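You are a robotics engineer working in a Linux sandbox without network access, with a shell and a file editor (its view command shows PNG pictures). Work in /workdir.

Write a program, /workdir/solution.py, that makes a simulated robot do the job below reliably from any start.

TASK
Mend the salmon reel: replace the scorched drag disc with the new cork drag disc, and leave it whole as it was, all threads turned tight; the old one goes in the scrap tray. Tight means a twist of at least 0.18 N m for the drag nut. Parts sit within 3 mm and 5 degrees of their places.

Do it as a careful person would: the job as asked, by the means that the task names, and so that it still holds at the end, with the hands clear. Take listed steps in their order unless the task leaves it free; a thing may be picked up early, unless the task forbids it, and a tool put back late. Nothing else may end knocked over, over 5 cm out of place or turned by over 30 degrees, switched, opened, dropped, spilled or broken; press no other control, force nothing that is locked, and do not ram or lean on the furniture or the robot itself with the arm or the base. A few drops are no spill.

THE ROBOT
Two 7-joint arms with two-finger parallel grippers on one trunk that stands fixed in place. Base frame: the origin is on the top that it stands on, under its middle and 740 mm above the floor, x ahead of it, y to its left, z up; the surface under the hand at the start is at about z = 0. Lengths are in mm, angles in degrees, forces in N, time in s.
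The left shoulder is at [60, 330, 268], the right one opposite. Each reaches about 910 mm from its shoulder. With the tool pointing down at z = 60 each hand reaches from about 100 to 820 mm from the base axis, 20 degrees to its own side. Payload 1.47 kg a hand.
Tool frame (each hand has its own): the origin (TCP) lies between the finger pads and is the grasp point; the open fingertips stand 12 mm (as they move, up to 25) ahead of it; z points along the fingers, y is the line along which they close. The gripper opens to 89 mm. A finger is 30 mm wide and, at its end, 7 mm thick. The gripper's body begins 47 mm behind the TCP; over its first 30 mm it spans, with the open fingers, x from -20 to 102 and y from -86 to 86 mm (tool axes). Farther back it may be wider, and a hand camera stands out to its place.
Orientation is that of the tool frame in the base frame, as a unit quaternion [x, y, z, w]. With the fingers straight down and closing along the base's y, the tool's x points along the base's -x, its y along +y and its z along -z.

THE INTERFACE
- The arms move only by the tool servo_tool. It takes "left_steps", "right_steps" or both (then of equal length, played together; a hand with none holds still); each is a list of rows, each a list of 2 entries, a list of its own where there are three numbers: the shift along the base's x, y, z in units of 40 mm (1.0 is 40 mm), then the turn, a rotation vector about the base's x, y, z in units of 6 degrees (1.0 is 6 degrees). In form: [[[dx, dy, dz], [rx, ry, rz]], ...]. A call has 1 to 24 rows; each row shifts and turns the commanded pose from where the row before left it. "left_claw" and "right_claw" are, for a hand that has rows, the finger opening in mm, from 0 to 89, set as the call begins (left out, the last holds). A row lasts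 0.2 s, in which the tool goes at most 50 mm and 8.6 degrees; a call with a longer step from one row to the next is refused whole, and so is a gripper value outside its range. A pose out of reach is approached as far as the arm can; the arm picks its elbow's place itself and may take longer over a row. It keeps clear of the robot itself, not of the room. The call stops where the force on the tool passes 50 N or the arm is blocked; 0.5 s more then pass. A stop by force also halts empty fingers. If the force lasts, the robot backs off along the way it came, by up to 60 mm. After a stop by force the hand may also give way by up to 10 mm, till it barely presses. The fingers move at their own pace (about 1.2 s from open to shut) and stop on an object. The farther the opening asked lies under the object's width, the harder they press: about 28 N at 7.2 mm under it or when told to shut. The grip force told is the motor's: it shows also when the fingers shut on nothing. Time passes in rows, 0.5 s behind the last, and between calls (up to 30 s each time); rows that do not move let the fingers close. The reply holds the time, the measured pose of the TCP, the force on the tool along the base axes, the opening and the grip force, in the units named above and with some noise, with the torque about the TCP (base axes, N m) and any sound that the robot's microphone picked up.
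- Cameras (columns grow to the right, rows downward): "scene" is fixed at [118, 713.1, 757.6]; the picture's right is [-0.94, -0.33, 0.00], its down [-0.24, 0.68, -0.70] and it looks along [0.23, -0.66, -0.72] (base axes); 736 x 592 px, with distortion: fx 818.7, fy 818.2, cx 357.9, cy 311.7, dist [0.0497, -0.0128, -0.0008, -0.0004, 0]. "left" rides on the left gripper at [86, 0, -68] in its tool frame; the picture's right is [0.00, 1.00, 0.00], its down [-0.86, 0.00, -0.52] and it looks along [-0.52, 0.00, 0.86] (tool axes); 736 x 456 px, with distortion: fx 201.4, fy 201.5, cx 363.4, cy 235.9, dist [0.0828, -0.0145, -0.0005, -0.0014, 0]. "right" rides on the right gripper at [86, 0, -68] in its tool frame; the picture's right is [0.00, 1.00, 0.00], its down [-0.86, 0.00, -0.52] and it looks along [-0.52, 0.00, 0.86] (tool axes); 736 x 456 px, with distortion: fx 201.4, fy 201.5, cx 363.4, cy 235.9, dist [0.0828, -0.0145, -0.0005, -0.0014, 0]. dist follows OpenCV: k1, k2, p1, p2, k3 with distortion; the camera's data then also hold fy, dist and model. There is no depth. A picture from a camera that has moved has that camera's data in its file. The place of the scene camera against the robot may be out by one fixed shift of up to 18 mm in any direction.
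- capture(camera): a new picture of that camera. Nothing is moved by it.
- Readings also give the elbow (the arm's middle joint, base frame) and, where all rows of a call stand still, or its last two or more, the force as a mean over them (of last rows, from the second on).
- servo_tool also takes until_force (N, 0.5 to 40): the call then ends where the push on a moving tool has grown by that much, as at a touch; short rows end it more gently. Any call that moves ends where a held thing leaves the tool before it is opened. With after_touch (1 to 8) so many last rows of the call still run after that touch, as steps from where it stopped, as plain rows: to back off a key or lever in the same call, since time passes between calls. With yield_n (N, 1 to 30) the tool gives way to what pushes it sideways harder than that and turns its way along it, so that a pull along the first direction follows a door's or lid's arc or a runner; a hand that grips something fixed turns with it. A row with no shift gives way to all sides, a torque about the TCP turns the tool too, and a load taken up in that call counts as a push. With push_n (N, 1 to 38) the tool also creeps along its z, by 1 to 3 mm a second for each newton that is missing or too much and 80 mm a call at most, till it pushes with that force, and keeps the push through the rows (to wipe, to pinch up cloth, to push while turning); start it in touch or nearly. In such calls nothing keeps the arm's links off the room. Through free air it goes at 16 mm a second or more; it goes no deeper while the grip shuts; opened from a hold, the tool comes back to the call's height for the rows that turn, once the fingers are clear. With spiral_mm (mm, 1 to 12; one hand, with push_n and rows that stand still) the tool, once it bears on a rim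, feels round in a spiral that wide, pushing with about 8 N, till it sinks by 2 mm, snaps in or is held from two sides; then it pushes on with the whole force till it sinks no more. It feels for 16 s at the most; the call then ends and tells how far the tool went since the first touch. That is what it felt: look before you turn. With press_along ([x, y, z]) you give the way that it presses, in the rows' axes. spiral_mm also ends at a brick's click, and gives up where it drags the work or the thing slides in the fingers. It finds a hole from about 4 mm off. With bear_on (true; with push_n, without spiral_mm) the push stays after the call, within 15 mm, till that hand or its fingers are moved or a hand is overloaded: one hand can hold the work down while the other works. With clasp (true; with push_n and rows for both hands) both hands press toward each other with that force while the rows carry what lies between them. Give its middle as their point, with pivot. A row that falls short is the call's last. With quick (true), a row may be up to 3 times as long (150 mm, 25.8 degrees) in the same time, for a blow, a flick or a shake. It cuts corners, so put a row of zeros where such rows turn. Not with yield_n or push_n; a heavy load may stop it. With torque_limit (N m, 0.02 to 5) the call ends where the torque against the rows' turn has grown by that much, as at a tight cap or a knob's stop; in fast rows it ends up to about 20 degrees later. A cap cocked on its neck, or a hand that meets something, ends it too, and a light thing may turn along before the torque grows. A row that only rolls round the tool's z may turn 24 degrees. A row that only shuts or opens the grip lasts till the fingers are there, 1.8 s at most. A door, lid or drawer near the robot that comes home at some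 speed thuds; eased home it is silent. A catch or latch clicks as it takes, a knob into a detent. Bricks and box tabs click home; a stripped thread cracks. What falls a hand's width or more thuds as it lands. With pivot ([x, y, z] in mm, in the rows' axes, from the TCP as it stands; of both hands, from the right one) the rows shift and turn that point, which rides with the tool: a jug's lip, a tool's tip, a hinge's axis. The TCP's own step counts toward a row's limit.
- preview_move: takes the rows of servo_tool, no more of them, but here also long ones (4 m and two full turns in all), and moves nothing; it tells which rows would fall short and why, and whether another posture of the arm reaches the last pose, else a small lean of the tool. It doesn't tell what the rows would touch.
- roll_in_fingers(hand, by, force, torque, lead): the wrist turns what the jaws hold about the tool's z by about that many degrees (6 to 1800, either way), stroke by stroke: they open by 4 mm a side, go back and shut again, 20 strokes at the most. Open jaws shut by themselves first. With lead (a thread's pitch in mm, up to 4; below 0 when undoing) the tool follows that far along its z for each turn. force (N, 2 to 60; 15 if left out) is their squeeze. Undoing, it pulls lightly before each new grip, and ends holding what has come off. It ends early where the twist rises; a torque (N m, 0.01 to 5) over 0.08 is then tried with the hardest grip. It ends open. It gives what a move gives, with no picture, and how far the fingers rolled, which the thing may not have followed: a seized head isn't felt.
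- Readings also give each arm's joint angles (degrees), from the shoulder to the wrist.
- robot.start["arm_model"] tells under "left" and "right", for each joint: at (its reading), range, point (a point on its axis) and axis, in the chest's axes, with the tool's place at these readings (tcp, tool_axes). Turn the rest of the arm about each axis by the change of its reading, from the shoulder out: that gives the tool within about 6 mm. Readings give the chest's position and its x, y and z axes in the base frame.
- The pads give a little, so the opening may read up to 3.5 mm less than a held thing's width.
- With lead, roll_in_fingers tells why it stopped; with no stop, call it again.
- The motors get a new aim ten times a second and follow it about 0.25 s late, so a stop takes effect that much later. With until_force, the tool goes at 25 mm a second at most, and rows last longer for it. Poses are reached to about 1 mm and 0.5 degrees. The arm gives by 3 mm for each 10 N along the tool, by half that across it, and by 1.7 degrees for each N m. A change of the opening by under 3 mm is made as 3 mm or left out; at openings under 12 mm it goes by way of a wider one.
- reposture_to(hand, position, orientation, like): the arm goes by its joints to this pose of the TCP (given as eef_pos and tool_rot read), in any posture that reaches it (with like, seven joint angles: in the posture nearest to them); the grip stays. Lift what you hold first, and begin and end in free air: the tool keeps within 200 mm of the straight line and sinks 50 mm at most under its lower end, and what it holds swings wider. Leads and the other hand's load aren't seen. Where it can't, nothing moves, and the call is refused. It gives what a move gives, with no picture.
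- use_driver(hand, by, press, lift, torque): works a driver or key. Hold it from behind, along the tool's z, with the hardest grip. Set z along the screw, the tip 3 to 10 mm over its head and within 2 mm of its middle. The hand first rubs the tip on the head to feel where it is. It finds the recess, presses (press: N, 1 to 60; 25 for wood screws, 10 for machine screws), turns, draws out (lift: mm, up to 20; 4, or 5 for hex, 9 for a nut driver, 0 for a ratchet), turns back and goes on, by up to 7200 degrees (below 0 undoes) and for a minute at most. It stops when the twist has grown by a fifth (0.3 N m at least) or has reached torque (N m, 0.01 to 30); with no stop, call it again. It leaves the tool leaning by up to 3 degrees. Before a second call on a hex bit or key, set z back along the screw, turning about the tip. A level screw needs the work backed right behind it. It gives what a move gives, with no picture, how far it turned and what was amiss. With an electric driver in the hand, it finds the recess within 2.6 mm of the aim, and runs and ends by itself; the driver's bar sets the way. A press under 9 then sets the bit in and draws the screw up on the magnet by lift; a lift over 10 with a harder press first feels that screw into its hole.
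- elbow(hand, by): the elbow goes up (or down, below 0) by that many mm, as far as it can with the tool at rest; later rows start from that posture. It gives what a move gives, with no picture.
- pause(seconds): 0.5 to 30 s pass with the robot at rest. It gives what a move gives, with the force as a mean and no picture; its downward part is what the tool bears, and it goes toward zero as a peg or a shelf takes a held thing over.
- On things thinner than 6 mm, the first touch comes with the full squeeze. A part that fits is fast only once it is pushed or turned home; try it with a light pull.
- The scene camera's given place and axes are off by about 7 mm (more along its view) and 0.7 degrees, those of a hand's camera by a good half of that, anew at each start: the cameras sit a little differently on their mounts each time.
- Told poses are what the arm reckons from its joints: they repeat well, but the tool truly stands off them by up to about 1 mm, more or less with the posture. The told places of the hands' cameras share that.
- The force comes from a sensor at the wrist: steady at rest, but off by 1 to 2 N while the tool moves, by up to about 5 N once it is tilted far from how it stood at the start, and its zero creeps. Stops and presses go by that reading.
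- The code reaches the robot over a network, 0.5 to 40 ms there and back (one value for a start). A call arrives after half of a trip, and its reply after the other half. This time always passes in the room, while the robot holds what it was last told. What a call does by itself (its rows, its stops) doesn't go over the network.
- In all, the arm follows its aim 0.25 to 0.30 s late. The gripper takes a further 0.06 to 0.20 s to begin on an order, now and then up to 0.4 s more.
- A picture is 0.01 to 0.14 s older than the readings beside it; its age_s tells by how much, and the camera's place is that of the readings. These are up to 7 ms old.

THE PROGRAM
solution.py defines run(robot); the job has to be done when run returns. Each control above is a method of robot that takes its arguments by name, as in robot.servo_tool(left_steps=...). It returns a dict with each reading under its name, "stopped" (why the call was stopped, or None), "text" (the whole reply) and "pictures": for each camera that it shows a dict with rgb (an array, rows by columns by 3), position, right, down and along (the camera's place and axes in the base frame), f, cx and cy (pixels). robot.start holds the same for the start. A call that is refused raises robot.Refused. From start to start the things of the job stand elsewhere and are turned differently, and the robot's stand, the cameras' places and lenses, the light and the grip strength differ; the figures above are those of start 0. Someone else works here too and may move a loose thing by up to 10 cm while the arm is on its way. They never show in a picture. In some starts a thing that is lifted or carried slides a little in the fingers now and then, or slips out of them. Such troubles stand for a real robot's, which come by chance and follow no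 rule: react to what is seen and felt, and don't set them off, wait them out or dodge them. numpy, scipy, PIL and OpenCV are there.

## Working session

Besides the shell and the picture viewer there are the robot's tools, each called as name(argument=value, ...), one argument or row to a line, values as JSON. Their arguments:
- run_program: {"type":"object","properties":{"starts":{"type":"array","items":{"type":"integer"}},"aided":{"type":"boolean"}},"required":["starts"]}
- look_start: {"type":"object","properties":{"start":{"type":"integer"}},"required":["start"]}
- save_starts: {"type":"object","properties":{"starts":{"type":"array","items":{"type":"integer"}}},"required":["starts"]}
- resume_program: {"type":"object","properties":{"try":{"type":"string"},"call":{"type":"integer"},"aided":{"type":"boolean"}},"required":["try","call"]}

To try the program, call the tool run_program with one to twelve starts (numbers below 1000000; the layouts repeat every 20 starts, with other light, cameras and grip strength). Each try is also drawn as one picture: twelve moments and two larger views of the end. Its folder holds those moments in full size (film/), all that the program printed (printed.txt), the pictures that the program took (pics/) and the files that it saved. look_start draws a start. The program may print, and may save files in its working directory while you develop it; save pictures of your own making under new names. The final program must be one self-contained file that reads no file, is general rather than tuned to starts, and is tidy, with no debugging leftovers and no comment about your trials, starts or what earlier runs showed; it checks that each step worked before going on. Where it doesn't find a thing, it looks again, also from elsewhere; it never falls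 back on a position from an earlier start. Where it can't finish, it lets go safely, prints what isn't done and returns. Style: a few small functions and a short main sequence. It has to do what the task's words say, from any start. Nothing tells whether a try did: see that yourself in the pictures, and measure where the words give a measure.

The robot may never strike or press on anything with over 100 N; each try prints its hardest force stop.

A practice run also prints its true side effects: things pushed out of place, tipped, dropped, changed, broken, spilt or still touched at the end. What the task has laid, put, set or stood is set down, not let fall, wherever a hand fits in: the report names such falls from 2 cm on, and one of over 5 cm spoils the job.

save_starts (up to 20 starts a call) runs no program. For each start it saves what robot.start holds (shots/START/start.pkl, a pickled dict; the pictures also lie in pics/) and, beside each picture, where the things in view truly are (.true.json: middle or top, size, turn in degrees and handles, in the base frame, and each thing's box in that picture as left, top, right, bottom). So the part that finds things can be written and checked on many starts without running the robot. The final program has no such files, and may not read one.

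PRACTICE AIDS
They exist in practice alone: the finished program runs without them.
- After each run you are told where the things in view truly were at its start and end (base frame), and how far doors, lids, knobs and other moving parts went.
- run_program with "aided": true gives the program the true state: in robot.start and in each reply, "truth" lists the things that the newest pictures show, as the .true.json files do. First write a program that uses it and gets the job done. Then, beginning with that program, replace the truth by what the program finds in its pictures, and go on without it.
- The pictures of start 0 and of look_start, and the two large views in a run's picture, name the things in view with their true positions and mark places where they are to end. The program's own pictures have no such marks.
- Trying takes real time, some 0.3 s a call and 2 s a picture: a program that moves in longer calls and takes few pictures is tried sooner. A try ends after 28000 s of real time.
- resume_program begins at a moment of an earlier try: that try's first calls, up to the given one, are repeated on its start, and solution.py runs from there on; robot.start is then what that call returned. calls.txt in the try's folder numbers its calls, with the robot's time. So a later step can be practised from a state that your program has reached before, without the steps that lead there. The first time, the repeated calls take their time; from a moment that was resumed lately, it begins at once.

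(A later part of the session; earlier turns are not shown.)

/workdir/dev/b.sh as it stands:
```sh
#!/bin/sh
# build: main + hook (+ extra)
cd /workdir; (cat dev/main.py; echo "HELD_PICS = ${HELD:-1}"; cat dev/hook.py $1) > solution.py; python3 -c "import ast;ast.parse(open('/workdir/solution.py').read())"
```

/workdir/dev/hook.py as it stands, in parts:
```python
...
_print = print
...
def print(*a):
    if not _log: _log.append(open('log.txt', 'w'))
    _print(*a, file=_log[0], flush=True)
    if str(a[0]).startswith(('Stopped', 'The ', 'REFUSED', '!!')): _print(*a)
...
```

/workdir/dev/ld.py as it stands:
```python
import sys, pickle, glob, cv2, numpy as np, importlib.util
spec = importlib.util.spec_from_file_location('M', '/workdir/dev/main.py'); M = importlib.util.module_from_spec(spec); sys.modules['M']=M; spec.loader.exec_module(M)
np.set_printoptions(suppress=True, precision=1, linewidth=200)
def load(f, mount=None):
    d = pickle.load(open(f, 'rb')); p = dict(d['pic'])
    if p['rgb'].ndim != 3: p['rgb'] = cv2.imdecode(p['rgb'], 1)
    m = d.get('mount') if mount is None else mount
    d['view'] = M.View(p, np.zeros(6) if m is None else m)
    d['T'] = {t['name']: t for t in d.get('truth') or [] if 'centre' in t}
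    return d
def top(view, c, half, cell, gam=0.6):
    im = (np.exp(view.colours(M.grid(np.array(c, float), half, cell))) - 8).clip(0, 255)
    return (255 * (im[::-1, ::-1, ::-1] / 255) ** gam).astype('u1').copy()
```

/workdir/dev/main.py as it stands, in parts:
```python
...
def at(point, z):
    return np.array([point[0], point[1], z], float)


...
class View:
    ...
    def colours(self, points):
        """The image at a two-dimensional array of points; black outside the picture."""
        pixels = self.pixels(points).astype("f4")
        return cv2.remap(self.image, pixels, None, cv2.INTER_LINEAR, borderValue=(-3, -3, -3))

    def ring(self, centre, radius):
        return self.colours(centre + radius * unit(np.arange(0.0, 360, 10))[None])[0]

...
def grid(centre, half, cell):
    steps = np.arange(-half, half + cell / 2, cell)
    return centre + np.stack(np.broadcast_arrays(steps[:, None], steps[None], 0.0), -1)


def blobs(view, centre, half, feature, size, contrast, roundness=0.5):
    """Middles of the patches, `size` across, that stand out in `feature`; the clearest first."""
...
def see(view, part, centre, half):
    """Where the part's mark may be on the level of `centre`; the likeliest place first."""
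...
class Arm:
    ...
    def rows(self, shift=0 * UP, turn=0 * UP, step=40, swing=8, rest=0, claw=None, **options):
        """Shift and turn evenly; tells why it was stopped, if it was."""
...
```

```bash
cd /workdir/dev; cat > t6.py <<'E'
from ld import *
ims=[]
fs=[sorted(glob.glob(f'/workdir/runs/030_start{s}/*_r_scrap.pkl'))[-1] for s in (0,4,7,11,13,15)]+['/workdir/runs/030_start0/268_r_locate.pkl','/workdir/runs/030_start11/291_r_locate.pkl']
for f in fs:
    d=load(f); v=d['view']; t=d['T'].get('scorched drag disc')
    c=M.at(t['centre'],13)
    hs=M.blobs(v,c,20,M.DARK,9,.22,.3)
    print(f[14:], [p-c for p in hs], [np.median(v.ring(c,r),0).round(2).tolist() for r in (1,10,18,29)])
    im=(np.exp(v.colours(M.grid(c,70,.4)))*150).clip(0,255)[::-1,::-1,::-1]
    im=(255*(im/255)**.6).astype('u1').copy()
    for p in hs: cv2.circle(im,(int((70-(p-c)[1])/.4),int((70-(p-c)[0])/.4)),3,(0,0,255),-1)
    ims.append(im)
cv2.imwrite('a.png',np.vstack([np.hstack(ims[i:i+4]) for i in (0,4)]))
E
python3 t6.py | sed 's/0000[0-9]*//g; s/9999[0-9]*//g'; cd ../runs; for s in 4 13; do grep -A32 -m1 "== locate ('spool'" 030_start$s/log.txt | cut -c1-170; done
```

```text
030_start0/262_r_scrap.pkl [] [[-0.64, -1.22, -1.25], [-0.56, -0.64, -0.70], [-0.55, -0.64, -0.6], [0.00, -0.72, -0.75]]
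030_start4/271_r_scrap.pkl [array([-0.5,  0.3,  0. ])] [[-0.97, -1.53, -1.62], [-0.41, -0.51, -0.58], [-0.41, -0.50, -0.56], [0.05, -0.6, -0.77]]
030_start7/270_r_scrap.pkl [array([-0.2, -2.2,  0. ])] [[-0.70, -1.25, -1.25], [-0.56, -0.67, -0.70], [-0.55, -0.66, -0.6], [0.00, -0.72, -0.75]]
030_start11/285_r_scrap.pkl [] [[-0.68, -1.27, -1.30], [-0.6, -0.81, -0.88], [-0.67, -0.81, -0.88], [-0.01, -0.81, -0.85]]
030_start13/272_r_scrap.pkl [array([-0.1, -0.2,  0. ])] [[-0.8, -1.44, -1.5], [-0.4, -0.49, -0.54], [-0.37, -0.47, -0.54], [0.09, -0.62, -0.68]]
030_start15/270_r_scrap.pkl [array([ 0.7, -0.5,  0. ])] [[-0.8, -1.37, -1.38], [-0.51, -0.63, -0.66], [-0.51, -0.62, -0.68], [0.03, -0.70, -0.73]]
030_start0/268_r_locate.pkl [] [[-0.56, -1.02, -1.05], [-0.50, -0.6, -0.64], [-0.49, -0.57, -0.63], [0.05, -0.64, -0.6]]
030_start11/291_r_locate.pkl [] [[-0.46, -1.03, -1.05], [-0.57, -0.6, -0.75], [-0.56, -0.68, -0.75], [0.01, -0.74, -0.77]]
   == locate ('spool', np.True_, array([ 211.6, -198.6,    0. ]))
319   520 r bring/pick_up                      [ 210.1 -199.   116.8] e[90.   0.3] f[0.1 0.  0.3] t-0.01 w70.0 j[37, -54, 5, 176, 5, 58, -52] 
320   521 r pick_up/take/move                  [ 212.3 -198.3   82.3] e[90.1  0.3] f[ 0.1 -0.2  0.2] t0.0 w44.0 j[37, -47, 6, 180, 5, 47, -52] 
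321   525 r pick_up/take/feel                  [ 211.3 -198.3   51.1] e[90.1  0.3] f[ 0.  -0.1  0.3] t0.0 w44.0 j[88, -66, -70, 176, -68, 68, -5] 
322   526 r pick_up/take/move                  [ 211.1 -198.2   53.1] e[90.1  0.3] f[0.  0.  0.3] t-0.01 w44.0 j[89, -67, -70, 176, -68, 69, -5] 
323   527 r take/close_on/grip                 [ 211.2 -198.2   53. ] e[90.1  0.3] f[ 0.1 -0.1  0.3] t-0.01 w15.9 j[89, -67, -70, 176, -68, 69, -5] 
324   529 r pick_up/take/grip                  [ 211.2 -198.2   53. ] e[90.1  0.3] f[ 0.1 -0.1  0.2] t-0.01 w44.0 j[89, -67, -70, 176, -68, 69, -5] 
325   530 r travel/rise/move                   [ 210.8 -199.1  226.3] e[90.   0.2] f[ 0.1 -0.1  0.1] t-0.01 w44.0 j[96, -77, -35, 158, -34, 96, -7] 
326   531 r travel/follow/move                 [ 211.9 -198.   226.2] e[90.   0.3] f[ 0.2 -0.1 -0.1] t-0.01 w44.0 j[96, -76, -35, 157, -34, 95, -7] 
327   532 r travel/follow/lift_elbow           [ 211.8 -198.2  226.1] e[90.   0.3] f[ 0.  -0.2  0.3] t-0.01 w44.0 j[58, -61, -13, 160, -12, 81, -36] 
      > right hand out of reach, approached as far as the arm can: row 1
328   533 r locate/travel/move                 [ 211.8 -198.3  226.1] e[90.  -0.4] f[ 0.1 -0.2  0.3] t-0.01 w44.0 j[58, -61, -13, 160, -12, 80, -36] 
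329   534 r new/locate/move                    [ 211.6 -198.4  225.8] e[90.   0.3] f[ 0.1 -0.2  0.2] t-0.01 w70.0 j[59, -61, -13, 160, -12, 81, -36] 
330   535 r new/locate/look                    [ 211.6 -198.4  225.7] e[90.   0.3] f[ 0.1 -0.1  0.2] t-0.01 w70.0 j[59, -61, -13, 160, -12, 81, -36] 
331 PIC new/locate/look
      TRUTH reel spool [ 300. -183.   24.] yaw -86.0 tilt 0
332   536 r travel/follow/move                 [ 299.8 -183.3  225.7] e[90.2  0. ] f[ 0.1 -0.2  0.2] t-0.01 w70.0 j[58, -42, -22, 150, -16, 70, -44] 
333   537 r travel/follow/lift_elbow           [ 299.4 -183.6  225.8] e[90.1  0. ] f[-0.1 -0.2  0. ] t-0.01 w70.0 j[53, -41, -18, 150, -13, 69, -47] 
      > right hand out of reach, approached as far as the arm can: row 1
334   538 r locate/travel/move                 [ 299.7 -182.7  165.6] e[90.1  0. ] f[ 0.  -0.2  0.5] t0.0 w70.0 j[52, -36, -20, 158, -14, 57, -47] 
335   539 r new/locate/move                    [ 299.3 -184.   115.5] e[90.1 -0.2] f[0.  0.1 0. ] t-0.01 w70.0 j[52, -30, -22, 163, -15, 46, -48] 
336   540 r new/locate/look                    [ 299.4 -183.9  115.9] e[90.2 -0.3] f[ 0.1 -0.3  0.2] t-0.01 w70.0 j[52, -30, -22, 163, -15, 46, -48] 
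337 PIC new/locate/look
   == locate ('spool', np.True_, array([ 300. , -182.6,    0. ]))
338   541 r bring/pick_up                      [ 299.3 -183.8  115.8] e[93.8 -0.3] f[ 0.1 -0.2  0.2] t0.0 w70.0 j[52, -30, -23, 163, -15, 46, -51] 
339   542 r pick_up/take/move                  [ 300.  -182.7   82.7] e[93.8 -0.3] f[ 0.2 -0.2  0.1] t0.0 w44.0 j[53, -23, -25, 165, -15, 38, -52] 
340   546 r pick_up/take/feel                  [ 300.1 -182.4   51. ] e[93.8 -0.3] f[ 0.1 -0.1  0.2] t-0.01 w44.0 j[54, -16, -26, 166, -14, 29, -53] 
341   546 r pick_up/take/move                  [ 300.  -182.5   51.5] e[93.8 -0.3] f[ 0.3 -0.2  0.1] t0.0 w44.0 j[54, -16, -26, 166, -14, 29, -53] 
342   548 r take/close_on/grip                 [ 300.  -182.5   52.7] e[93.8 -0.3] f[-0.3  0.1  0. ] t0.0 w28.1 j[54, -16, -26, 166, -14, 29, -53] 
343   550 r _carry2/carry/feel                 [ 299.8 -182.5   88.3] e[93.8 -0.3] f[ 0.  -0.3 -1.8] t-0.01 w28.1 j[52, -24, -24, 165, -15, 39, -52] 
344   551 r carry/follow/move                  [ 266.4 -151.2   88.2] e[93.  0.] f[ 0.2 -0.3 -1.5] t0.0 w28.1 j[56, -26, -18, 166, -12, 39, -43] 
345   552 r carry/follow/move                  [211.9 -98.4 163.2] e[92.3 -0.3] f[ 0.1 -0.3 -1.7] t-0.01 w28.1 j[63, -36, -7, 160, -4, 56, -32] 
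346   553 r carry/follow/move                  [159.7 -49.  163.4] e[90.  -0.2] f[ 0.  -0.2 -1.7] t-0.01 w28.1 j[70, -30, 0, 156, 0, 54, -20] 
   == locate ('spool', np.True_, array([ 215.6, -149.6,    0. ]))
321   496 r bring/pick_up                      [ 215.5 -150.6  116.4] e[90.5  0. ] f[-0.1  0.3 -0.2] t0.01 w69.9 j[37, -42, 14, 170, 12, 51, -50] 
322   498 r pick_up/take/move                  [ 215.1 -149.3   83. ] e[90.5  0. ] f[-0.2  0.   0.1] t-0.01 w43.9 j[37, -34, 16, 173, 14, 41, -50] 
323   501 r pick_up/take/feel                  [ 215.7 -149.    50. ] e[90.5  0. ] f[-0.1  0.2  0.1] t0.0 w43.9 j[37, -25, 17, 175, 14, 30, -50] 
324   502 r pick_up/take/move                  [ 215.  -149.8   52.4] e[90.5  0. ] f[0.  0.2 0. ] t0.01 w43.9 j[37, -26, 17, 175, 14, 31, -50] 
325   503 r take/close_on/grip                 [ 215.  -149.8   52.4] e[90.5  0. ] f[0.1 0.2 0.2] t0.0 w16.1 j[37, -26, 17, 175, 14, 31, -50] 
326   504 r pick_up/take/grip                  [ 215.  -149.8   52.4] e[90.5  0. ] f[0.  0.1 0. ] t0.0 w43.9 j[37, -26, 17, 175, 14, 31, -50] 
327   506 r travel/rise/move                   [ 215.  -150.2  225.5] e[90.5 -0.1] f[0.2 0.1 0. ] t0.0 w43.9 j[35, -51, 12, 156, 9, 74, -51] 
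328   506 r travel/follow/move                 [ 215.9 -149.4  225.5] e[90.   0.1] f[0.  0.1 0.2] t-0.01 w43.9 j[34, -50, 12, 156, 10, 74, -51] 
329   507 r locate/travel/move                 [ 215.9 -149.4  225.4] e[90.  -0.1] f[-0.2  0.1  0. ] t0.0 w43.9 j[35, -50, 12, 156, 9, 74, -50] 
330   508 r new/locate/move                    [ 216.  -149.6  226.5] e[90.  -0.1] f[-0.2 -0.1 -0.2] t0.01 w69.9 j[35, -50, 12, 156, 9, 74, -50] 
331   510 r new/locate/look                    [ 216.  -149.6  226.5] e[90.  -0.1] f[ 0.1 -0.1  0. ] t0.0 w69.9 j[35, -50, 12, 156, 9, 74, -50] 
332 PIC new/locate/look
      TRUTH reel spool [ 131. -194.   24.] yaw -91.0 tilt 0
333   511 r travel/follow/move                 [ 132.5 -189.1  226.8] e[62.4 14.4] f[0.1 0.2 0. ] t0.01 w69.9 j[32, -59, 23, 156, 14, 95, -21] 
334   512 r travel/follow/lift_elbow           [ 132.5 -189.   226.6] e[62.6 14.6] f[ 0.3  0.3 -0.1] t0.0 w69.9 j[44, -55, 14, 156, 8, 93, -12] 
      > right hand out of reach, approached as far as the arm can: row 1
335   513 r locate/travel/move                 [ 133.9 -189.3  165.1] e[62.6 14.6] f[0.2 0.  0.3] t0.0 w69.9 j[45, -54, 16, 165, 11, 82, -12] 
336   514 r new/locate/move                    [ 132.9 -188.8  116.3] e[62.6 14.7] f[0.1 0.  0.1] t0.0 w69.9 j[46, -49, 19, 171, 13, 71, -12] 
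337   515 r new/locate/look                    [ 132.8 -188.8  116.3] e[62.5 14.4] f[ 0.2 -0.2  0.1] t0.0 w69.9 j[46, -49, 19, 171, 13, 71, -12] 
338 PIC new/locate/look
   == locate ('spool', np.True_, array([ 130.3, -194.4,    0. ]))
339   516 r pick_up/take/move                  [ 133.2 -188.6   85.4] e[62.8 14.4] f[-0.1 -0.1  0. ] t0.01 w43.9 j[46, -43, 20, 174, 15, 63, -12] 
340   520 r pick_up/take/feel                  [ 133.3 -188.4   54.3] e[62.8 14.6] f[ 0.2 -0.1  0. ] t0.0 w43.9 j[46, -35, 22, 177, 16, 53, -12] 
341   520 r pick_up/take/move                  [ 133.1 -188.7   56.3] e[62.8 14.4] f[ 0.1  0.  -0.1] t0.0 w43.9 j[46, -36, 22, 177, 16, 53, -12] 
342   522 r take/close_on/grip                 [ 133.1 -188.8   56.3] e[62.8 14.4] f[ 0.  -0.2  0.4] t-0.02 w26.0 j[46, -36, 22, 177, 16, 53, -12] 
343   524 r _carry2/carry/feel                 [ 133.1 -189.3   92.2] e[62.8 14.4] f[-0.2  0.1 -1.7] t0.0 w26.0 j[46, -45, 20, 174, 15, 65, -12] 
344   525 r carry/follow/move                  [ 139.4 -143.9   92.7] e[70.5 14.4] f[ 0.2 -0.2 -1.3] t-0.02 w26.0 j[46, -32, 24, 167, 13, 58, -13] 
345   526 r carry/follow/move                  [148.9 -70.  166.8] e[81.2 14.7] f[ 0.1  0.1 -1.6] t0.0 w26.0 j[46, -24, 25, 147, 7, 70, -16] 
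346   527 r carry/follow/move                  [159.2   5.8 166.7] e[90.  14.4] f[ 0.2  0.3 -1.5] t-0.01 w26.0 j[45, -9, 29, 134, 0, 67, -16] 
347   528 r carry/follow/lift_elbow            [159.3   5.  166.6] e[89.9 14.3] f[ 0.3  0.  -1.6] t0.0 w26.0 j[45, -9, 29, 134, 1, 67, -16] 
      > right hand out of reach, approached as far as the arm can: row 1
348 PIC bring/fit/_carry2 HELD spool off [ 0.1 -0.6 -0.2] tilt 0 w 26.0
```

View /workdir/dev/a.png

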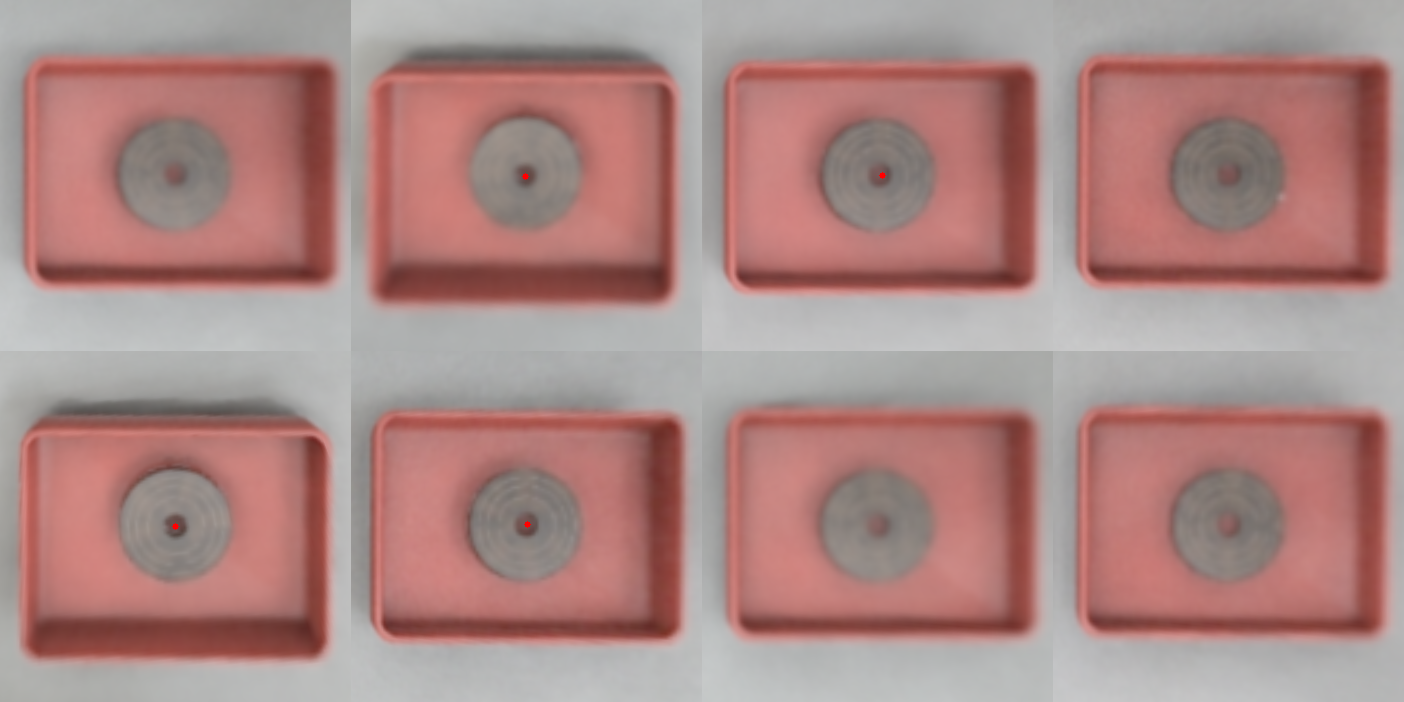

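```bash
cd /workdir/dev; cat > t7.py <<'E'
from ld import *
ims=[]
fs=[]
for s in (4,7,13,15): fs+=sorted(glob.glob(f'/workdir/runs/030_start{s}/*_r_locate.pkl'))[-2:]
for f in fs:
    d=load(f); v=d['view']; t=d['T'].get('drag nut')
    c=M.at(t['centre'],17)
    hs=M.see(v,M.NUT,c,25)
    print(f[14:], [p-c for p in hs], t['yaw'], (v.origin-c))
    im=(np.exp(v.colours(M.grid(c,40,.23)))*150).clip(0,255)[::-1,::-1,::-1]
    im=(255*(im/255)**.6).astype('u1').copy()
    cv2.circle(im,(174,174),3,(0,255,0),-1)
    for p in hs: cv2.circle(im,(int((40-(p-c)[1])/.23),int((40-(p-c)[0])/.23)),3,(0,0,255),-1)
    ims.append(im)
cv2.imwrite('a.png',np.vstack([np.hstack(ims[i::2]) for i in (0,1)]))
E
python3 t7.py; grep -B14 -A22 "== slide_on ('drag nut" ../runs/030_start4/log.txt | cut -c1-190; tail -32 ../runs/030_start4/log.txt | cut -c1-190
```

```text
030_start4/383_r_locate.pkl [array([1. , 2.3, 0. ])] 25.0 [  2.4  93.2 274.4]
030_start4/386_r_locate.pkl [array([1.4, 3.3, 0. ])] 25.0 [  4.   94.6 165.8]
030_start7/379_r_locate.pkl [array([ 0.9, -0.5,  0. ])] 29.0 [ -2.5  88.7 267.2]
030_start7/382_r_locate.pkl [array([1.1, 1.2, 0. ])] 29.0 [ -0.8  88.3 157.2]
030_start13/384_r_locate.pkl [array([1.5, 1.2, 0. ])] 20.0 [ -5.2  91.6 276.3]
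030_start13/387_r_locate.pkl [array([1.6, 2.1, 0. ])] 20.0 [ -4.3  91.7 165.4]
030_start15/362_r_locate.pkl [array([ 1.1, -0.4,  0. ])] 36.0 [  0.7  89.  268.9]
030_start15/365_r_locate.pkl [array([1.4, 0.4, 0. ])] 36.0 [  1.1  87.6 160.1]
389   610 r pick_up/take/move                  [ 358.3 -291.7   32.5] e[90.2 -0.1] f[ 0.  -0.4  0. ] t0.0 w52.0 j[27, -7, -21, 163, -6, 23, -79] 
390   611 r take/close_on/grip                 [ 358.4 -291.6   32.7] e[90.2 -0.1] f[ 0.1 -0.1  0.4] t0.0 w35.6 j[27, -7, -21, 163, -6, 23, -79] 
391   613 r _carry2/carry/feel                 [ 359.1 -291.8   68.7] e[90.2 -0.2] f[ 0.  -0.4 -0.2] t-0.01 w35.6 j[25, -15, -20, 162, -9, 32, -76] 
392   615 r carry/follow/move                  [ 256.5 -168.1   69.1] e[92.8  0.1] f[ 0.  -0.4  0.1] t0.0 w35.6 j[40, -26, -1, 171, -1, 34, -52] 
393   616 r carry/follow/move                  [ 254.  -163.6   69.1] e[92.8 -0.2] f[ 0.1 -0.3  0. ] t0.0 w35.6 j[41, -25, -1, 171, 0, 34, -52] 
394   617 r carry/follow/move                  [ 205.3 -105.1  141.6] e[95.5 -0.3] f[ 0.  -0.1  0.2] t0.0 w35.6 j[50, -36, 7, 163, 6, 52, -43] 
395   619 r carry/follow/move                  [160.9 -50.6 143. ] e[95.5  0. ] f[ 0.1 -0.2  0. ] t0.01 w35.6 j[55, -29, 16, 158, 10, 50, -33] 
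396 PIC bring/fit/_carry2 HELD drag nut off [-3.3 -0.3 -0.2] tilt 0 w 35.6
      TRUTH thrust collar [160. -50.  85.] yaw -90.0 tilt 0
      TRUTH drag nut [161. -54. 122.] yaw 30.0 tilt 0
397   620 r new/slide_on/move                  [160.6 -49.1 141.9] e[95.5  0. ] f[-0.1 -0.2  0. ] t0.0 w35.6 j[55, -28, 16, 158, 10, 50, -33] 
398   622 r new/slide_on/feel                  [160.1 -48.6 132.7] e[95.5  0. ] f[-0.1 -0.3  0.9] t0.01 w35.6 j[55, -27, 16, 159, 10, 48, -32] the force on the tool changed by as much
399   627 r fit/new/slide_on                   [159.6 -46.4 129.3] e[95.3 -0.1] f[ 0.5 -0.2  0.9] t0.01 w35.6 j[55, -26, 17, 159, 10, 47, -32] it sank and bears again, or is held from
      > the right tool went since the first touch: [-0.7, 1.3, -3.5]
   == slide_on ('drag nut', True, array([-0.5,  3.3,  0.1]))
400   633 r bring/fit/screw_down               [160.7 -53.2 128.7] e[-79.3  -0.1] f[-1.2 -0.6  1.2] t-0.01 w35.6 j[22, -38, 49, 158, 35, 55, 122] 
401   634 r screw_down/regrip_nut/grip         [160.7 -53.2 128.6] e[-79.3  -0.1] f[ 0.  -0.2  0.3] t-0.01 w50.0 j[22, -38, 49, 158, 35, 55, 122] 
402   636 r fit/screw_down/regrip_nut          [161.3 -53.2 128.1] e[95.4 -0.1] f[-0.1 -0.1  0. ] t0.0 w50.0 j[55, -28, 16, 160, 9, 47, -33] 
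403   637 r screw_down/regrip_nut/move         [160.1 -49.4 125.7] e[94.9 -0.1] f[-0.5 -0.2  0. ] t0.0 w50.0 j[55, -26, 16, 159, 10, 46, -32] 
404   638 r regrip_nut/close_on/grip           [159.8 -49.3 125.9] e[94.9 -0.1] f[ 0.3 -0.1  0.7] t0.0 w35.6 j[55, -26, 16, 159, 10, 46, -32] 
405   643 r bring/fit/screw_down               [160.5 -50.8 125.3] e[-79.6  -0.2] f[-3.2 -4.5  6.2] t0.02 w35.6 j[22, -37, 49, 158, 34, 54, 123] 
406   645 r screw_down/regrip_nut/grip         [160.5 -50.9 125.3] e[-79.6  -0.1] f[ 0.  -0.1  0.3] t0.0 w50.4 j[22, -37, 49, 158, 34, 54, 123] 
407   647 r fit/screw_down/regrip_nut          [160.7 -50.6 124.6] e[95.2 -0.1] f[ 0.  -0.1  0.1] t0.0 w50.4 j[55, -26, 16, 160, 10, 46, -32] 
408   648 r screw_down/regrip_nut/move         [160.6 -49.1 125.8] e[95.1  0.2] f[ 0.1 -0.1  0.2] t0.0 w50.4 j[55, -26, 16, 159, 10, 47, -32] 
409   649 r regrip_nut/close_on/grip           [160.1 -49.3 125.8] e[95.1  0.3] f[-2.5 -0.4  0.7] t-0.01 w35.6 j[55, -26, 16, 159, 10, 47, -32] 
410   655 r bring/fit/screw_down               [160.  -50.7 125.1] e[-79.5   0.1] f[-1.8 -1.1  3.9] t0.04 w35.6 j[23, -37, 49, 158, 35, 54, 123] 
411   657 r screw_down/regrip_nut/grip         [160.  -50.7 125. ] e[-79.4   0.1] f[0.1 0.1 0.4] t0.01 w50.0 j[23, -37, 49, 158, 35, 54, 123] 
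412   659 r fit/screw_down/regrip_nut          [160.2 -50.3 123.8] e[95.6 -0. ] f[0.  0.  0.2] t0.0 w50.0 j[55, -26, 16, 159, 10, 46, -33] 
413   660 r screw_down/regrip_nut/move         [160.8 -49.3 126.2] e[95.2 -0.1] f[0.1 0.  0.1] t0.01 w50.0 j[55, -26, 17, 159, 10, 46, -32] 
414   661 r regrip_nut/close_on/grip           [160.  -49.4 126.2] e[95.3  0. ] f[-2.5 -0.5  1.3] t-0.01 w35.2 j[55, -26, 17, 159, 10, 46, -32] 
415   667 r bring/fit/screw_down               [160.3 -50.7 125.5] e[-79.9  -0. ] f[-2.4 -3.4  5.2] t0.0 w35.2 j[22, -37, 50, 158, 35, 54, 123] 
416   668 r screw_down/regrip_nut/grip         [160.3 -50.8 125.5] e[-80.  -0.] f[ 0.  -0.1  0.2] t0.0 w49.6 j[22, -37, 49, 158, 35, 54, 123] 
417   670 r fit/screw_down/regrip_nut          [160.9 -50.4 125. ] e[95.8  0. ] f[ 0.  -0.1  0.3] t0.0 w49.6 j[55, -26, 17, 160, 10, 46, -33] 
418   671 r screw_down/regrip_nut/move         [159.9 -49.7 125.7] e[95.2  0.1] f[ 0.2 -0.1  0.3] t0.0 w49.6 j[55, -26, 16, 159, 10, 47, -33] 
419   672 r regrip_nut/close_on/grip           [160.  -49.7 125.8] e[95.1  0.2] f[0.4 0.  0.6] t-0.01 w34.8 j[55, -26, 16, 159, 10, 47, -33] 
420   679 r bring/fit/screw_down               [160.1 -50.1 125.2] e[-79.8  -0.2] f[-2.5 -4.7  5.6] t0.0 w34.8 j[22, -37, 50, 158, 35, 54, 123] 
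421   680 r screw_down/regrip_nut/grip         [160.1 -50.2 125.2] e[-79.8   0. ] f[ 0.1 -0.1  0.3] t0.0 w50.4 j[22, -37, 50, 158, 35, 54, 123] 
444   728 r regrip_nut/close_on/grip           [160.  -49.5 125.2] e[95.4 -0.3] f[-3.  -0.5  1.4] t0.02 w35.2 j[54, -26, 17, 159, 11, 46, -34] 
445   733 r bring/fit/screw_down               [160.  -50.5 124.6] e[-80.    0.1] f[-3.1 -1.5  0.7] t0.03 w35.2 j[22, -38, 50, 158, 36, 54, 123] 
446   734 r screw_down/regrip_nut/grip         [160.6 -49.7 124.9] e[-80.    0.1] f[-0.2 -0.2  0.4] t-0.01 w50.0 j[22, -38, 50, 158, 36, 54, 123] 
447   737 r fit/screw_down/regrip_nut          [160.7 -50.3 123.9] e[95.5 -0. ] f[-0.3  0.1  0.4] t0.0 w50.0 j[54, -26, 17, 159, 10, 46, -34] 
448   737 r screw_down/regrip_nut/move         [160.  -49.1 125.9] e[95.3 -0. ] f[0.  0.  0.2] t0.0 w50.0 j[54, -26, 17, 159, 10, 47, -33] 
449   739 r regrip_nut/close_on/grip           [159.9 -49.  126. ] e[95.3 -0. ] f[-0.5  0.3  0.7] t0.0 w34.8 j[54, -26, 17, 159, 10, 47, -33] 
450   744 r bring/fit/screw_down               [160.2 -51.  125.4] e[-79.8   0.3] f[-2.8 -5.2  7.7] t0.02 w34.8 j[22, -38, 50, 158, 36, 54, 122] 
451   746 r screw_down/regrip_nut/grip         [160.2 -51.1 125.3] e[-80.    0.4] f[0.  0.2 0.3] t0.0 w49.6 j[22, -38, 50, 158, 36, 54, 122] 
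452   748 r fit/screw_down/regrip_nut          [160.7 -50.9 124.3] e[95.7  0.1] f[-0.2  0.1  0.4] t-0.01 w49.6 j[54, -26, 17, 160, 10, 46, -33] 
453   749 r screw_down/regrip_nut/move         [160.6 -49.7 125.4] e[95.2  0.1] f[-0.1  0.   0.3] t0.0 w49.6 j[54, -26, 17, 159, 10, 46, -33] 
454   750 r regrip_nut/close_on/grip           [160.1 -49.7 125.4] e[95.2  0.2] f[-2.7 -0.1  0.7] t-0.01 w35.2 j[54, -26, 17, 159, 10, 47, -33] 
455   755 r bring/fit/screw_down               [160.  -50.3 125.2] e[-79.7  -0.1] f[-1.6 -0.9  0.6] t0.01 w35.2 j[22, -37, 50, 157, 35, 54, 122] 
456   757 r screw_down/regrip_nut/grip         [160.  -50.3 125.1] e[-79.7  -0.1] f[ 0.  -0.2  0.4] t0.0 w50.0 j[22, -37, 50, 158, 35, 54, 123] 
457   759 r fit/screw_down/regrip_nut          [160.3 -49.8 124.1] e[95.5 -0.1] f[-0.2  0.2  0.2] t0.0 w50.0 j[54, -26, 17, 160, 10, 46, -33] 
458   760 r screw_down/regrip_nut/move         [161.  -49.2 126.3] e[95.2 -0.1] f[-0.1 -0.1  0.3] t0.0 w50.0 j[54, -26, 17, 159, 10, 46, -33] 
459   761 r regrip_nut/close_on/grip           [160.1 -49.9 125.5] e[95.2 -0.2] f[-2.4  0.8  0.1] t0.02 w35.6 j[54, -26, 17, 159, 10, 46, -33] 
460   763 r bring/fit/screw_down               [160.2 -49.8 125.4] e[52.   0.2] f[-0.8  0.1  0.5] t0.01 w35.6 j[46, -28, 25, 159, 16, 48, 6] the torque grew by the amount asked; the
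461   764 r bring/fit/screw_down               [160.3 -49.9 125.4] e[49.5  0.2] f[-1.3  0.4  1. ] t0.21 w35.6 j[46, -28, 26, 159, 16, 48, 8] 
462   766 r bring/fit/screw_down               [160.2 -49.9 125.3] e[47.2  0.1] f[0.8 0.4 0.4] t0.12 w35.6 j[45, -28, 26, 159, 16, 48, 10] 
463   767 r bring/fit/screw_down               [160.2 -49.9 125.3] e[44.7  0.1] f[-0.4 -1.2  1. ] t-0.14 w35.6 j[45, -28, 27, 159, 17, 48, 13] 
464   768 r bring/fit/screw_down               [160.3 -49.9 125.3] e[42.3  0.1] f[-1.  -0.4  1.5] t0.18 w35.6 j[44, -28, 27, 159, 17, 48, 15] 
465   770 r bring/fit/screw_down               [160.2 -49.9 125.3] e[39.9  0.1] f[ 1.  -0.4  0.3] t0.1 w35.6 j[44, -28, 28, 159, 17, 48, 17] 
466   771 r bring/fit/screw_down               [160.2 -49.9 125.3] e[37.4  0.1] f[ 0.6 -0.4  0.1] t0.03 w35.6 j[44, -28, 28, 159, 18, 48, 19] 
467   772 r bring/fit/screw_down               [160.4 -49.8 125.3] e[35.4  0.1] f[-0.2  2.2  0.2] t-0.36 w35.6 j[43, -28, 28, 159, 18, 48, 21] the torque grew by the amount asked; the
468   773 r bring/fit/screw_down               [160.4 -49.8 125.3] e[34.8  0. ] f[0.4 1.1 0.3] t0.61 w35.6 j[43, -28, 29, 159, 18, 48, 22] 
469   774 r screw_down/let_go/grip             [160.4 -49.8 125.3] e[33.7  0. ] f[0.1 0.  0.4] t0.01 w50.0 j[43, -28, 29, 159, 18, 48, 23] 
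470   775 r new/nut_top/move                   [159.4 -50.6 155. ] e[33.7  0. ] f[ 0.1 -0.1  0.1] t-0.01 w50.0 j[43, -33, 27, 156, 18, 55, 22] 
471   776 r new/nut_top/grip                   [160.4 -49.8 155. ] e[33.7  0. ] f[-0.1  0.   0.3] t-0.01 w14.0 j[43, -32, 27, 156, 18, 54, 22] 
472   780 r new/nut_top/feel                   [159.9 -50.3 137.6] e[33.7  0. ] f[ 0.  -0.1  0.9] t0.0 w14.0 j[43, -30, 28, 158, 18, 51, 22] the force on the tool changed by as much
   == nut_top 112.63637566535482
The reel is mended.
473   781 r withdraw/rise/move                 [159.8 -50.1 260.4] e[33.7 -0.1] f[0.  0.  0.2] t-0.01 w14.0 j[42, -39, 22, 143, 14, 74, 22] 
```

View /workdir/dev/a.png

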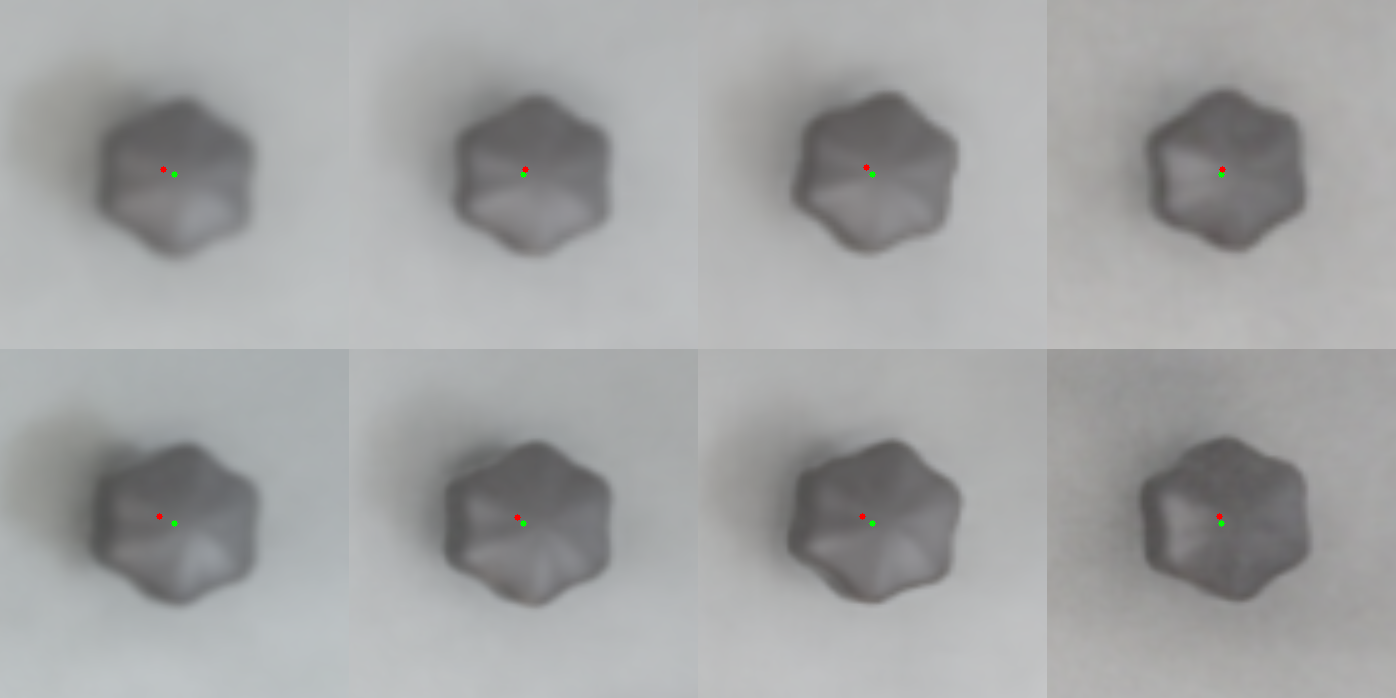

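```bash
cd /workdir/runs; for s in 7 13 15; do echo; grep "screw_down" 030_start$s/log.txt | tail -9 | cut -c1-190; done; echo; for f in 0{16,18}_*/printed.txt; do echo $f; grep -B7 -m1 "nut_top" $f | cut -c1-150; done | head -70; grep "unscrew" 030_start4/log.txt | head -8 | cut -c1-170
```

```text
465   754 r screw_down/regrip_nut/lift_elbow   [211.7   0.2 124.4] e[90.5 -0. ] f[-0.7  0.3 -0.1] t-0.01 w49.7 j[42, -12, 24, 147, 7, 44, -31] 
466   755 r screw_down/regrip_nut/move         [210.7  -0.3 125.3] e[90.5 -0. ] f[-0.8  0.  -0.1] t0.0 w49.7 j[42, -12, 24, 148, 7, 44, -31] 
468   758 r bring/fit/screw_down               [210.   -0.4 125.2] e[45.   0.3] f[-1.2 -0.3 -0.1] t-0.08 w36.0 j[36, -13, 29, 147, 9, 45, 13] the torque grew by the amount asked; the
469   760 r bring/fit/screw_down               [210.   -0.4 125.2] e[42.9  0.3] f[-0.5 -0.2 -0.3] t0.1 w36.0 j[36, -13, 30, 147, 9, 45, 15] 
470   761 r bring/fit/screw_down               [210.   -0.4 125.2] e[40.4  0.3] f[-0.6 -0.6  0.2] t0.14 w36.0 j[36, -13, 30, 147, 10, 45, 18] 
471   762 r bring/fit/screw_down               [210.   -0.4 125.2] e[37.8  0.3] f[-0.6  0.2 -0.1] t0.06 w36.0 j[35, -13, 30, 147, 10, 45, 20] 
472   763 r bring/fit/screw_down               [210.   -0.4 125.2] e[35.4  0.3] f[-0.5 -0.2  0.1] t0.17 w36.0 j[35, -13, 31, 147, 10, 45, 22] 
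473   765 r bring/fit/screw_down               [210.   -0.4 125.2] e[33.2  0.2] f[-0.5 -0.5  0.4] t0.31 w36.0 j[35, -13, 31, 147, 10, 44, 24] 
474   766 r screw_down/let_go/grip             [210.   -0.4 125.2] e[32.8  0.2] f[-0.5  0.2 -0.1] t0.0 w49.7 j[35, -13, 31, 147, 10, 44, 25] 

469   752 r screw_down/regrip_nut/move         [160.3  -0.9 125.3] e[98.1 -0.1] f[0.2 0.2 0.1] t0.0 w49.9 j[49, -16, 24, 151, 10, 45, -32] 
471   755 r bring/fit/screw_down               [159.9  -0.2 125.2] e[58.2 -0.1] f[1.1 0.4 0.4] t-0.11 w35.2 j[43, -17, 30, 151, 12, 45, 6] the torque grew by the amount asked; the
472   756 r bring/fit/screw_down               [159.9  -0.2 125.2] e[56.1 -0.1] f[0.3 0.  0.3] t0.11 w35.2 j[43, -17, 30, 151, 12, 45, 7] 
473   758 r bring/fit/screw_down               [159.8  -0.2 125.2] e[53.7 -0.1] f[-0.3 -0.2  0.4] t0.13 w35.2 j[43, -17, 31, 151, 13, 45, 10] 
474   759 r bring/fit/screw_down               [159.8  -0.2 125.2] e[51.1 -0.1] f[ 0.   0.9 -0.1] t0.23 w35.2 j[42, -17, 31, 151, 13, 45, 12] 
475   760 r bring/fit/screw_down               [159.8  -0.2 125.2] e[48.7 -0.1] f[ 1.  -0.6  0.1] t-0.04 w35.2 j[42, -18, 32, 151, 13, 45, 15] 
476   761 r bring/fit/screw_down               [159.9  -0.1 125.2] e[48.  -0.1] f[-0.4  0.7  0.1] t-0.2 w35.2 j[42, -18, 32, 151, 13, 45, 15] the torque grew by the amount asked; the
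477   763 r bring/fit/screw_down               [159.8  -0.1 125.2] e[46.4 -0.1] f[-0.4  0.3  0.7] t0.4 w35.2 j[42, -18, 32, 151, 13, 45, 17] 
478   764 r screw_down/let_go/grip             [159.8  -0.1 125.1] e[45.9 -0.1] f[-0.1  0.  -0.2] t0.0 w49.9 j[42, -18, 32, 151, 13, 45, 17] 

441   741 r screw_down/regrip_nut/lift_elbow   [262.   -1.4 122.5] e[83.4 -0. ] f[ 0.6 -0.5 -0.4] t0.0 w49.6 j[34, -7, 24, 143, 4, 43, -28] 
442   742 r screw_down/regrip_nut/move         [260.1  -0.1 125.6] e[83.8 -0. ] f[ 0.6 -0.2 -0.1] t0.0 w49.6 j[35, -8, 24, 143, 4, 44, -28] 
444   746 r bring/fit/screw_down               [259.7   0.1 125.4] e[37.6  0.2] f[-0.4 -0.3 -0.4] t-0.13 w35.7 j[31, -8, 28, 143, 5, 44, 18] the torque grew by the amount asked; the
445   747 r bring/fit/screw_down               [259.7   0.2 125.4] e[35.5  0.2] f[ 1.  -0.9 -0.3] t-0.01 w35.7 j[31, -8, 28, 143, 5, 44, 20] 
446   748 r bring/fit/screw_down               [259.7   0.2 125.4] e[33.   0.2] f[ 0.1 -0.4 -0.2] t0.22 w35.3 j[30, -8, 28, 143, 5, 44, 22] 
447   750 r bring/fit/screw_down               [259.7   0.2 125.4] e[30.7  0.2] f[ 0.9 -1.  -0.3] t-0.06 w35.3 j[30, -8, 28, 143, 5, 44, 24] 
448   751 r bring/fit/screw_down               [259.8   0.2 125.4] e[28.1  0.2] f[0.2 0.  0.4] t0.22 w35.3 j[30, -8, 29, 143, 5, 44, 27] 
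449   752 r bring/fit/screw_down               [259.8   0.2 125.4] e[25.7  0.2] f[ 0.4 -0.3 -0.1] t0.31 w34.9 j[30, -8, 29, 143, 5, 44, 29] 
450   754 r screw_down/let_go/grip             [259.8   0.2 125.4] e[25.2  0.2] f[ 0.6 -0.5 -0.3] t0.0 w49.6 j[30, -8, 29, 143, 5, 44, 30] 

016_start11/printed.txt
016_start2/printed.txt
      > right hand out of reach, approached as far as the arm can: row 1
510   679 r regrip_nut/_move2/move             [210.5  49.4 124.8] e[93.6 -0.2] f[-0.2 -0.2  0. ] t0.0 w49.8 j[35, -4, 33, 139, 3, 44, -28] 
511   680 r regrip_nut/close_on/grip           [210.   49.8 124.9] e[93.5 -0.2] f[ 0.5 -0.5  0.1] t-0.02 w35.3 j[35, -3, 33, 139, 3, 44, -28] 
512   682 r refit_nut/screw_down               [209.9  49.7 124.8] e[52.5 -0.2] f[-0.6  0.1  0. ] t-0.12 w35.0 j[34, -4, 35, 139, 3, 44, 14] the torqu
513   683 r refit_nut/screw_down               [209.9  49.7 124.8] e[50.6 -0.2] f[ 0.4 -1.1  0.3] t-0.02 w35.0 j[34, -4, 35, 139, 3, 44, 15] 
514   684 r refit_nut/screw_down               [209.9  49.7 124.8] e[48.4 -0.2] f[-0.1 -0.6  0.1] t0.22 w35.0 j[34, -4, 35, 139, 3, 44, 18] 
515   686 r refit_nut/screw_down               [209.9  49.7 124.8] e[45.5 -0.2] f[-0.8 -0.2  0.6] t0.33 w35.0 j[33, -4, 35, 139, 3, 44, 20] 
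516   687 r nut_top/let_go/grip                [209.9  49.7 124.8] e[45.5 -0.2] f[-0.3 -0.2 -0.2] t0.01 w49.8 j[33, -4, 35, 139, 3, 44, 20] 
016_start4/printed.txt
016_start7/printed.txt
018_start11/printed.txt
018_start15/printed.txt
517   719 r refit_nut/screw_down               [259.6  -0.  125.7] e[31.8  0.2] f[ 0.8 -1.2 -0.2] t0.04 w35.9 j[29, -8, 30, 143, 6, 44, 22] 
518   720 r refit_nut/screw_down               [259.9   0.2 125.6] e[29.7  0.1] f[ 1.3 -0.6  0.3] t-0.29 w35.7 j[29, -8, 30, 143, 6, 44, 24] the torqu
519   721 r refit_nut/screw_down               [259.8   0.1 125.6] e[27.8  0.1] f[ 0.4 -0.6  0.6] t0.2 w35.7 j[28, -8, 30, 143, 6, 44, 26] 
520   723 r refit_nut/screw_down               [259.8   0.1 125.6] e[25.2 -0. ] f[ 0.9 -1.  -0.2] t0.16 w35.7 j[28, -8, 30, 143, 6, 44, 29] 
521   724 r refit_nut/screw_down               [259.8   0.1 125.6] e[22.7 -0. ] f[ 0.2 -0.7  0.2] t-0.01 w35.3 j[28, -8, 31, 143, 6, 44, 31] 
522   726 r refit_nut/screw_down               [259.7   0.1 125.6] e[20.3 -0.2] f[ 0.5 -0.7 -0.1] t0.08 w35.3 j[28, -8, 31, 143, 6, 44, 34] 
523   727 r refit_nut/screw_down               [259.7   0.1 125.6] e[17.8 -0.1] f[ 0.5 -0.2  0.1] t0.37 w34.9 j[28, -8, 31, 143, 6, 44, 36] 
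524   728 r nut_top/let_go/grip                [259.7   0.1 125.6] e[17.4 -0.1] f[ 0.9 -0.4  0. ] t0.0 w49.6 j[28, -8, 31, 143, 6, 44, 36] 
018_start19/printed.txt
018_start4/printed.txt
018_start7/printed.txt
018_start8/printed.txt
 87   100 r unscrew/travel/move                [160.  -49.9 165. ] e[-79.7  -0. ] f[0.2 0.1 0.3] t0.0 w88.8 j[58, -31, 12, 156, 8, 55, 144] 
 88   102 r take_from_spindle/unscrew/move     [160.8 -49.  147.9] e[-79.7  -0. ] f[0.2 0.  0.2] t0.0 w52.0 j[58, -29, 13, 157, 8, 51, 144] 
 89   104 r take_from_spindle/unscrew/feel     [159.8 -50.4 126.4] e[-79.7  -0. ] f[ 0.1 -0.1  0.3] t0.0 w52.0 j[57, -26, 14, 160, 8, 46, 144] 
 90   105 r unscrew/regrip_nut/grip            [159.8 -50.4 126.4] e[-79.7  -0. ] f[0.2 0.  0.2] t0.0 w48.8 j[57, -26, 14, 160, 8, 46, 144] 
 91   106 r take_from_spindle/unscrew/regrip_nut [159.8 -50.4 126.5] e[-79.7  -0. ] f[0.1 0.  0.2] t0.0 w48.8 j[57, -26, 14, 160, 8, 46, 144] 
 92   107 r unscrew/regrip_nut/move            [160.5 -49.2 125.4] e[-79.7  -0. ] f[ 0.2 -0.2  0.1] t0.0 w48.8 j[57, -26, 14, 159, 8, 46, 144] 
 94   110 r pick_up/take_from_spindle/unscrew  [160.  -50.3 125.9] e[95.4  0.2] f[-2.2 -2.1 -4.6] t-0.02 w35.2 j[84, -26, -14, 159, -8, 47, -19] 
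 95   112 r unscrew/regrip_nut/grip            [160.  -50.2 126. ] e[95.6  0.2] f[ 0.1 -0.1  0. ] t0.0 w50.0 j[83, -26, -14, 159, -8, 47, -19] 
```

```bash
cd /workdir; sed -n 466,470p runs/030_start7/calls.txt | cut -c1-200; cat > dev/x5.py <<'E'

def run(robot):
    arm = Arm(robot, 'right')
    def truth():
        rep = robot.capture(camera='right')
        return [(t['name'][:8], t['yaw'], t['centre']) for t in rep.get('truth') or [] if 'nut' in t['name'] or 'spool' in t['name']]
    for k in range(22):
        T = []
        for _ in range(8):
            arm.rows(rest=2); T.append(arm.twist)
        rep = robot.pause(seconds=2)
        _print(round(arm.yaw, 1), T, round(np.mean(T), 2), 'pause', rep['right_torque'][2], arm.opening, truth() if k % 3 == 0 else '', [l for l in rep['text'].split('\n') if 'sound' in l or 'crack' in l])
        rep = robot.servo_tool(right_steps=[[[0, 0, 0], [0, 0, -0.5]]])
        if 'crack' in rep['text']: _print(rep['text'])
E
dev/b.sh dev/x5.py
```

```text
466 754.9 s servo_tool
467 756.2 s servo_tool
468 758.1 s servo_tool
469 759.5 s servo_tool
470 760.8 s servo_tool
```

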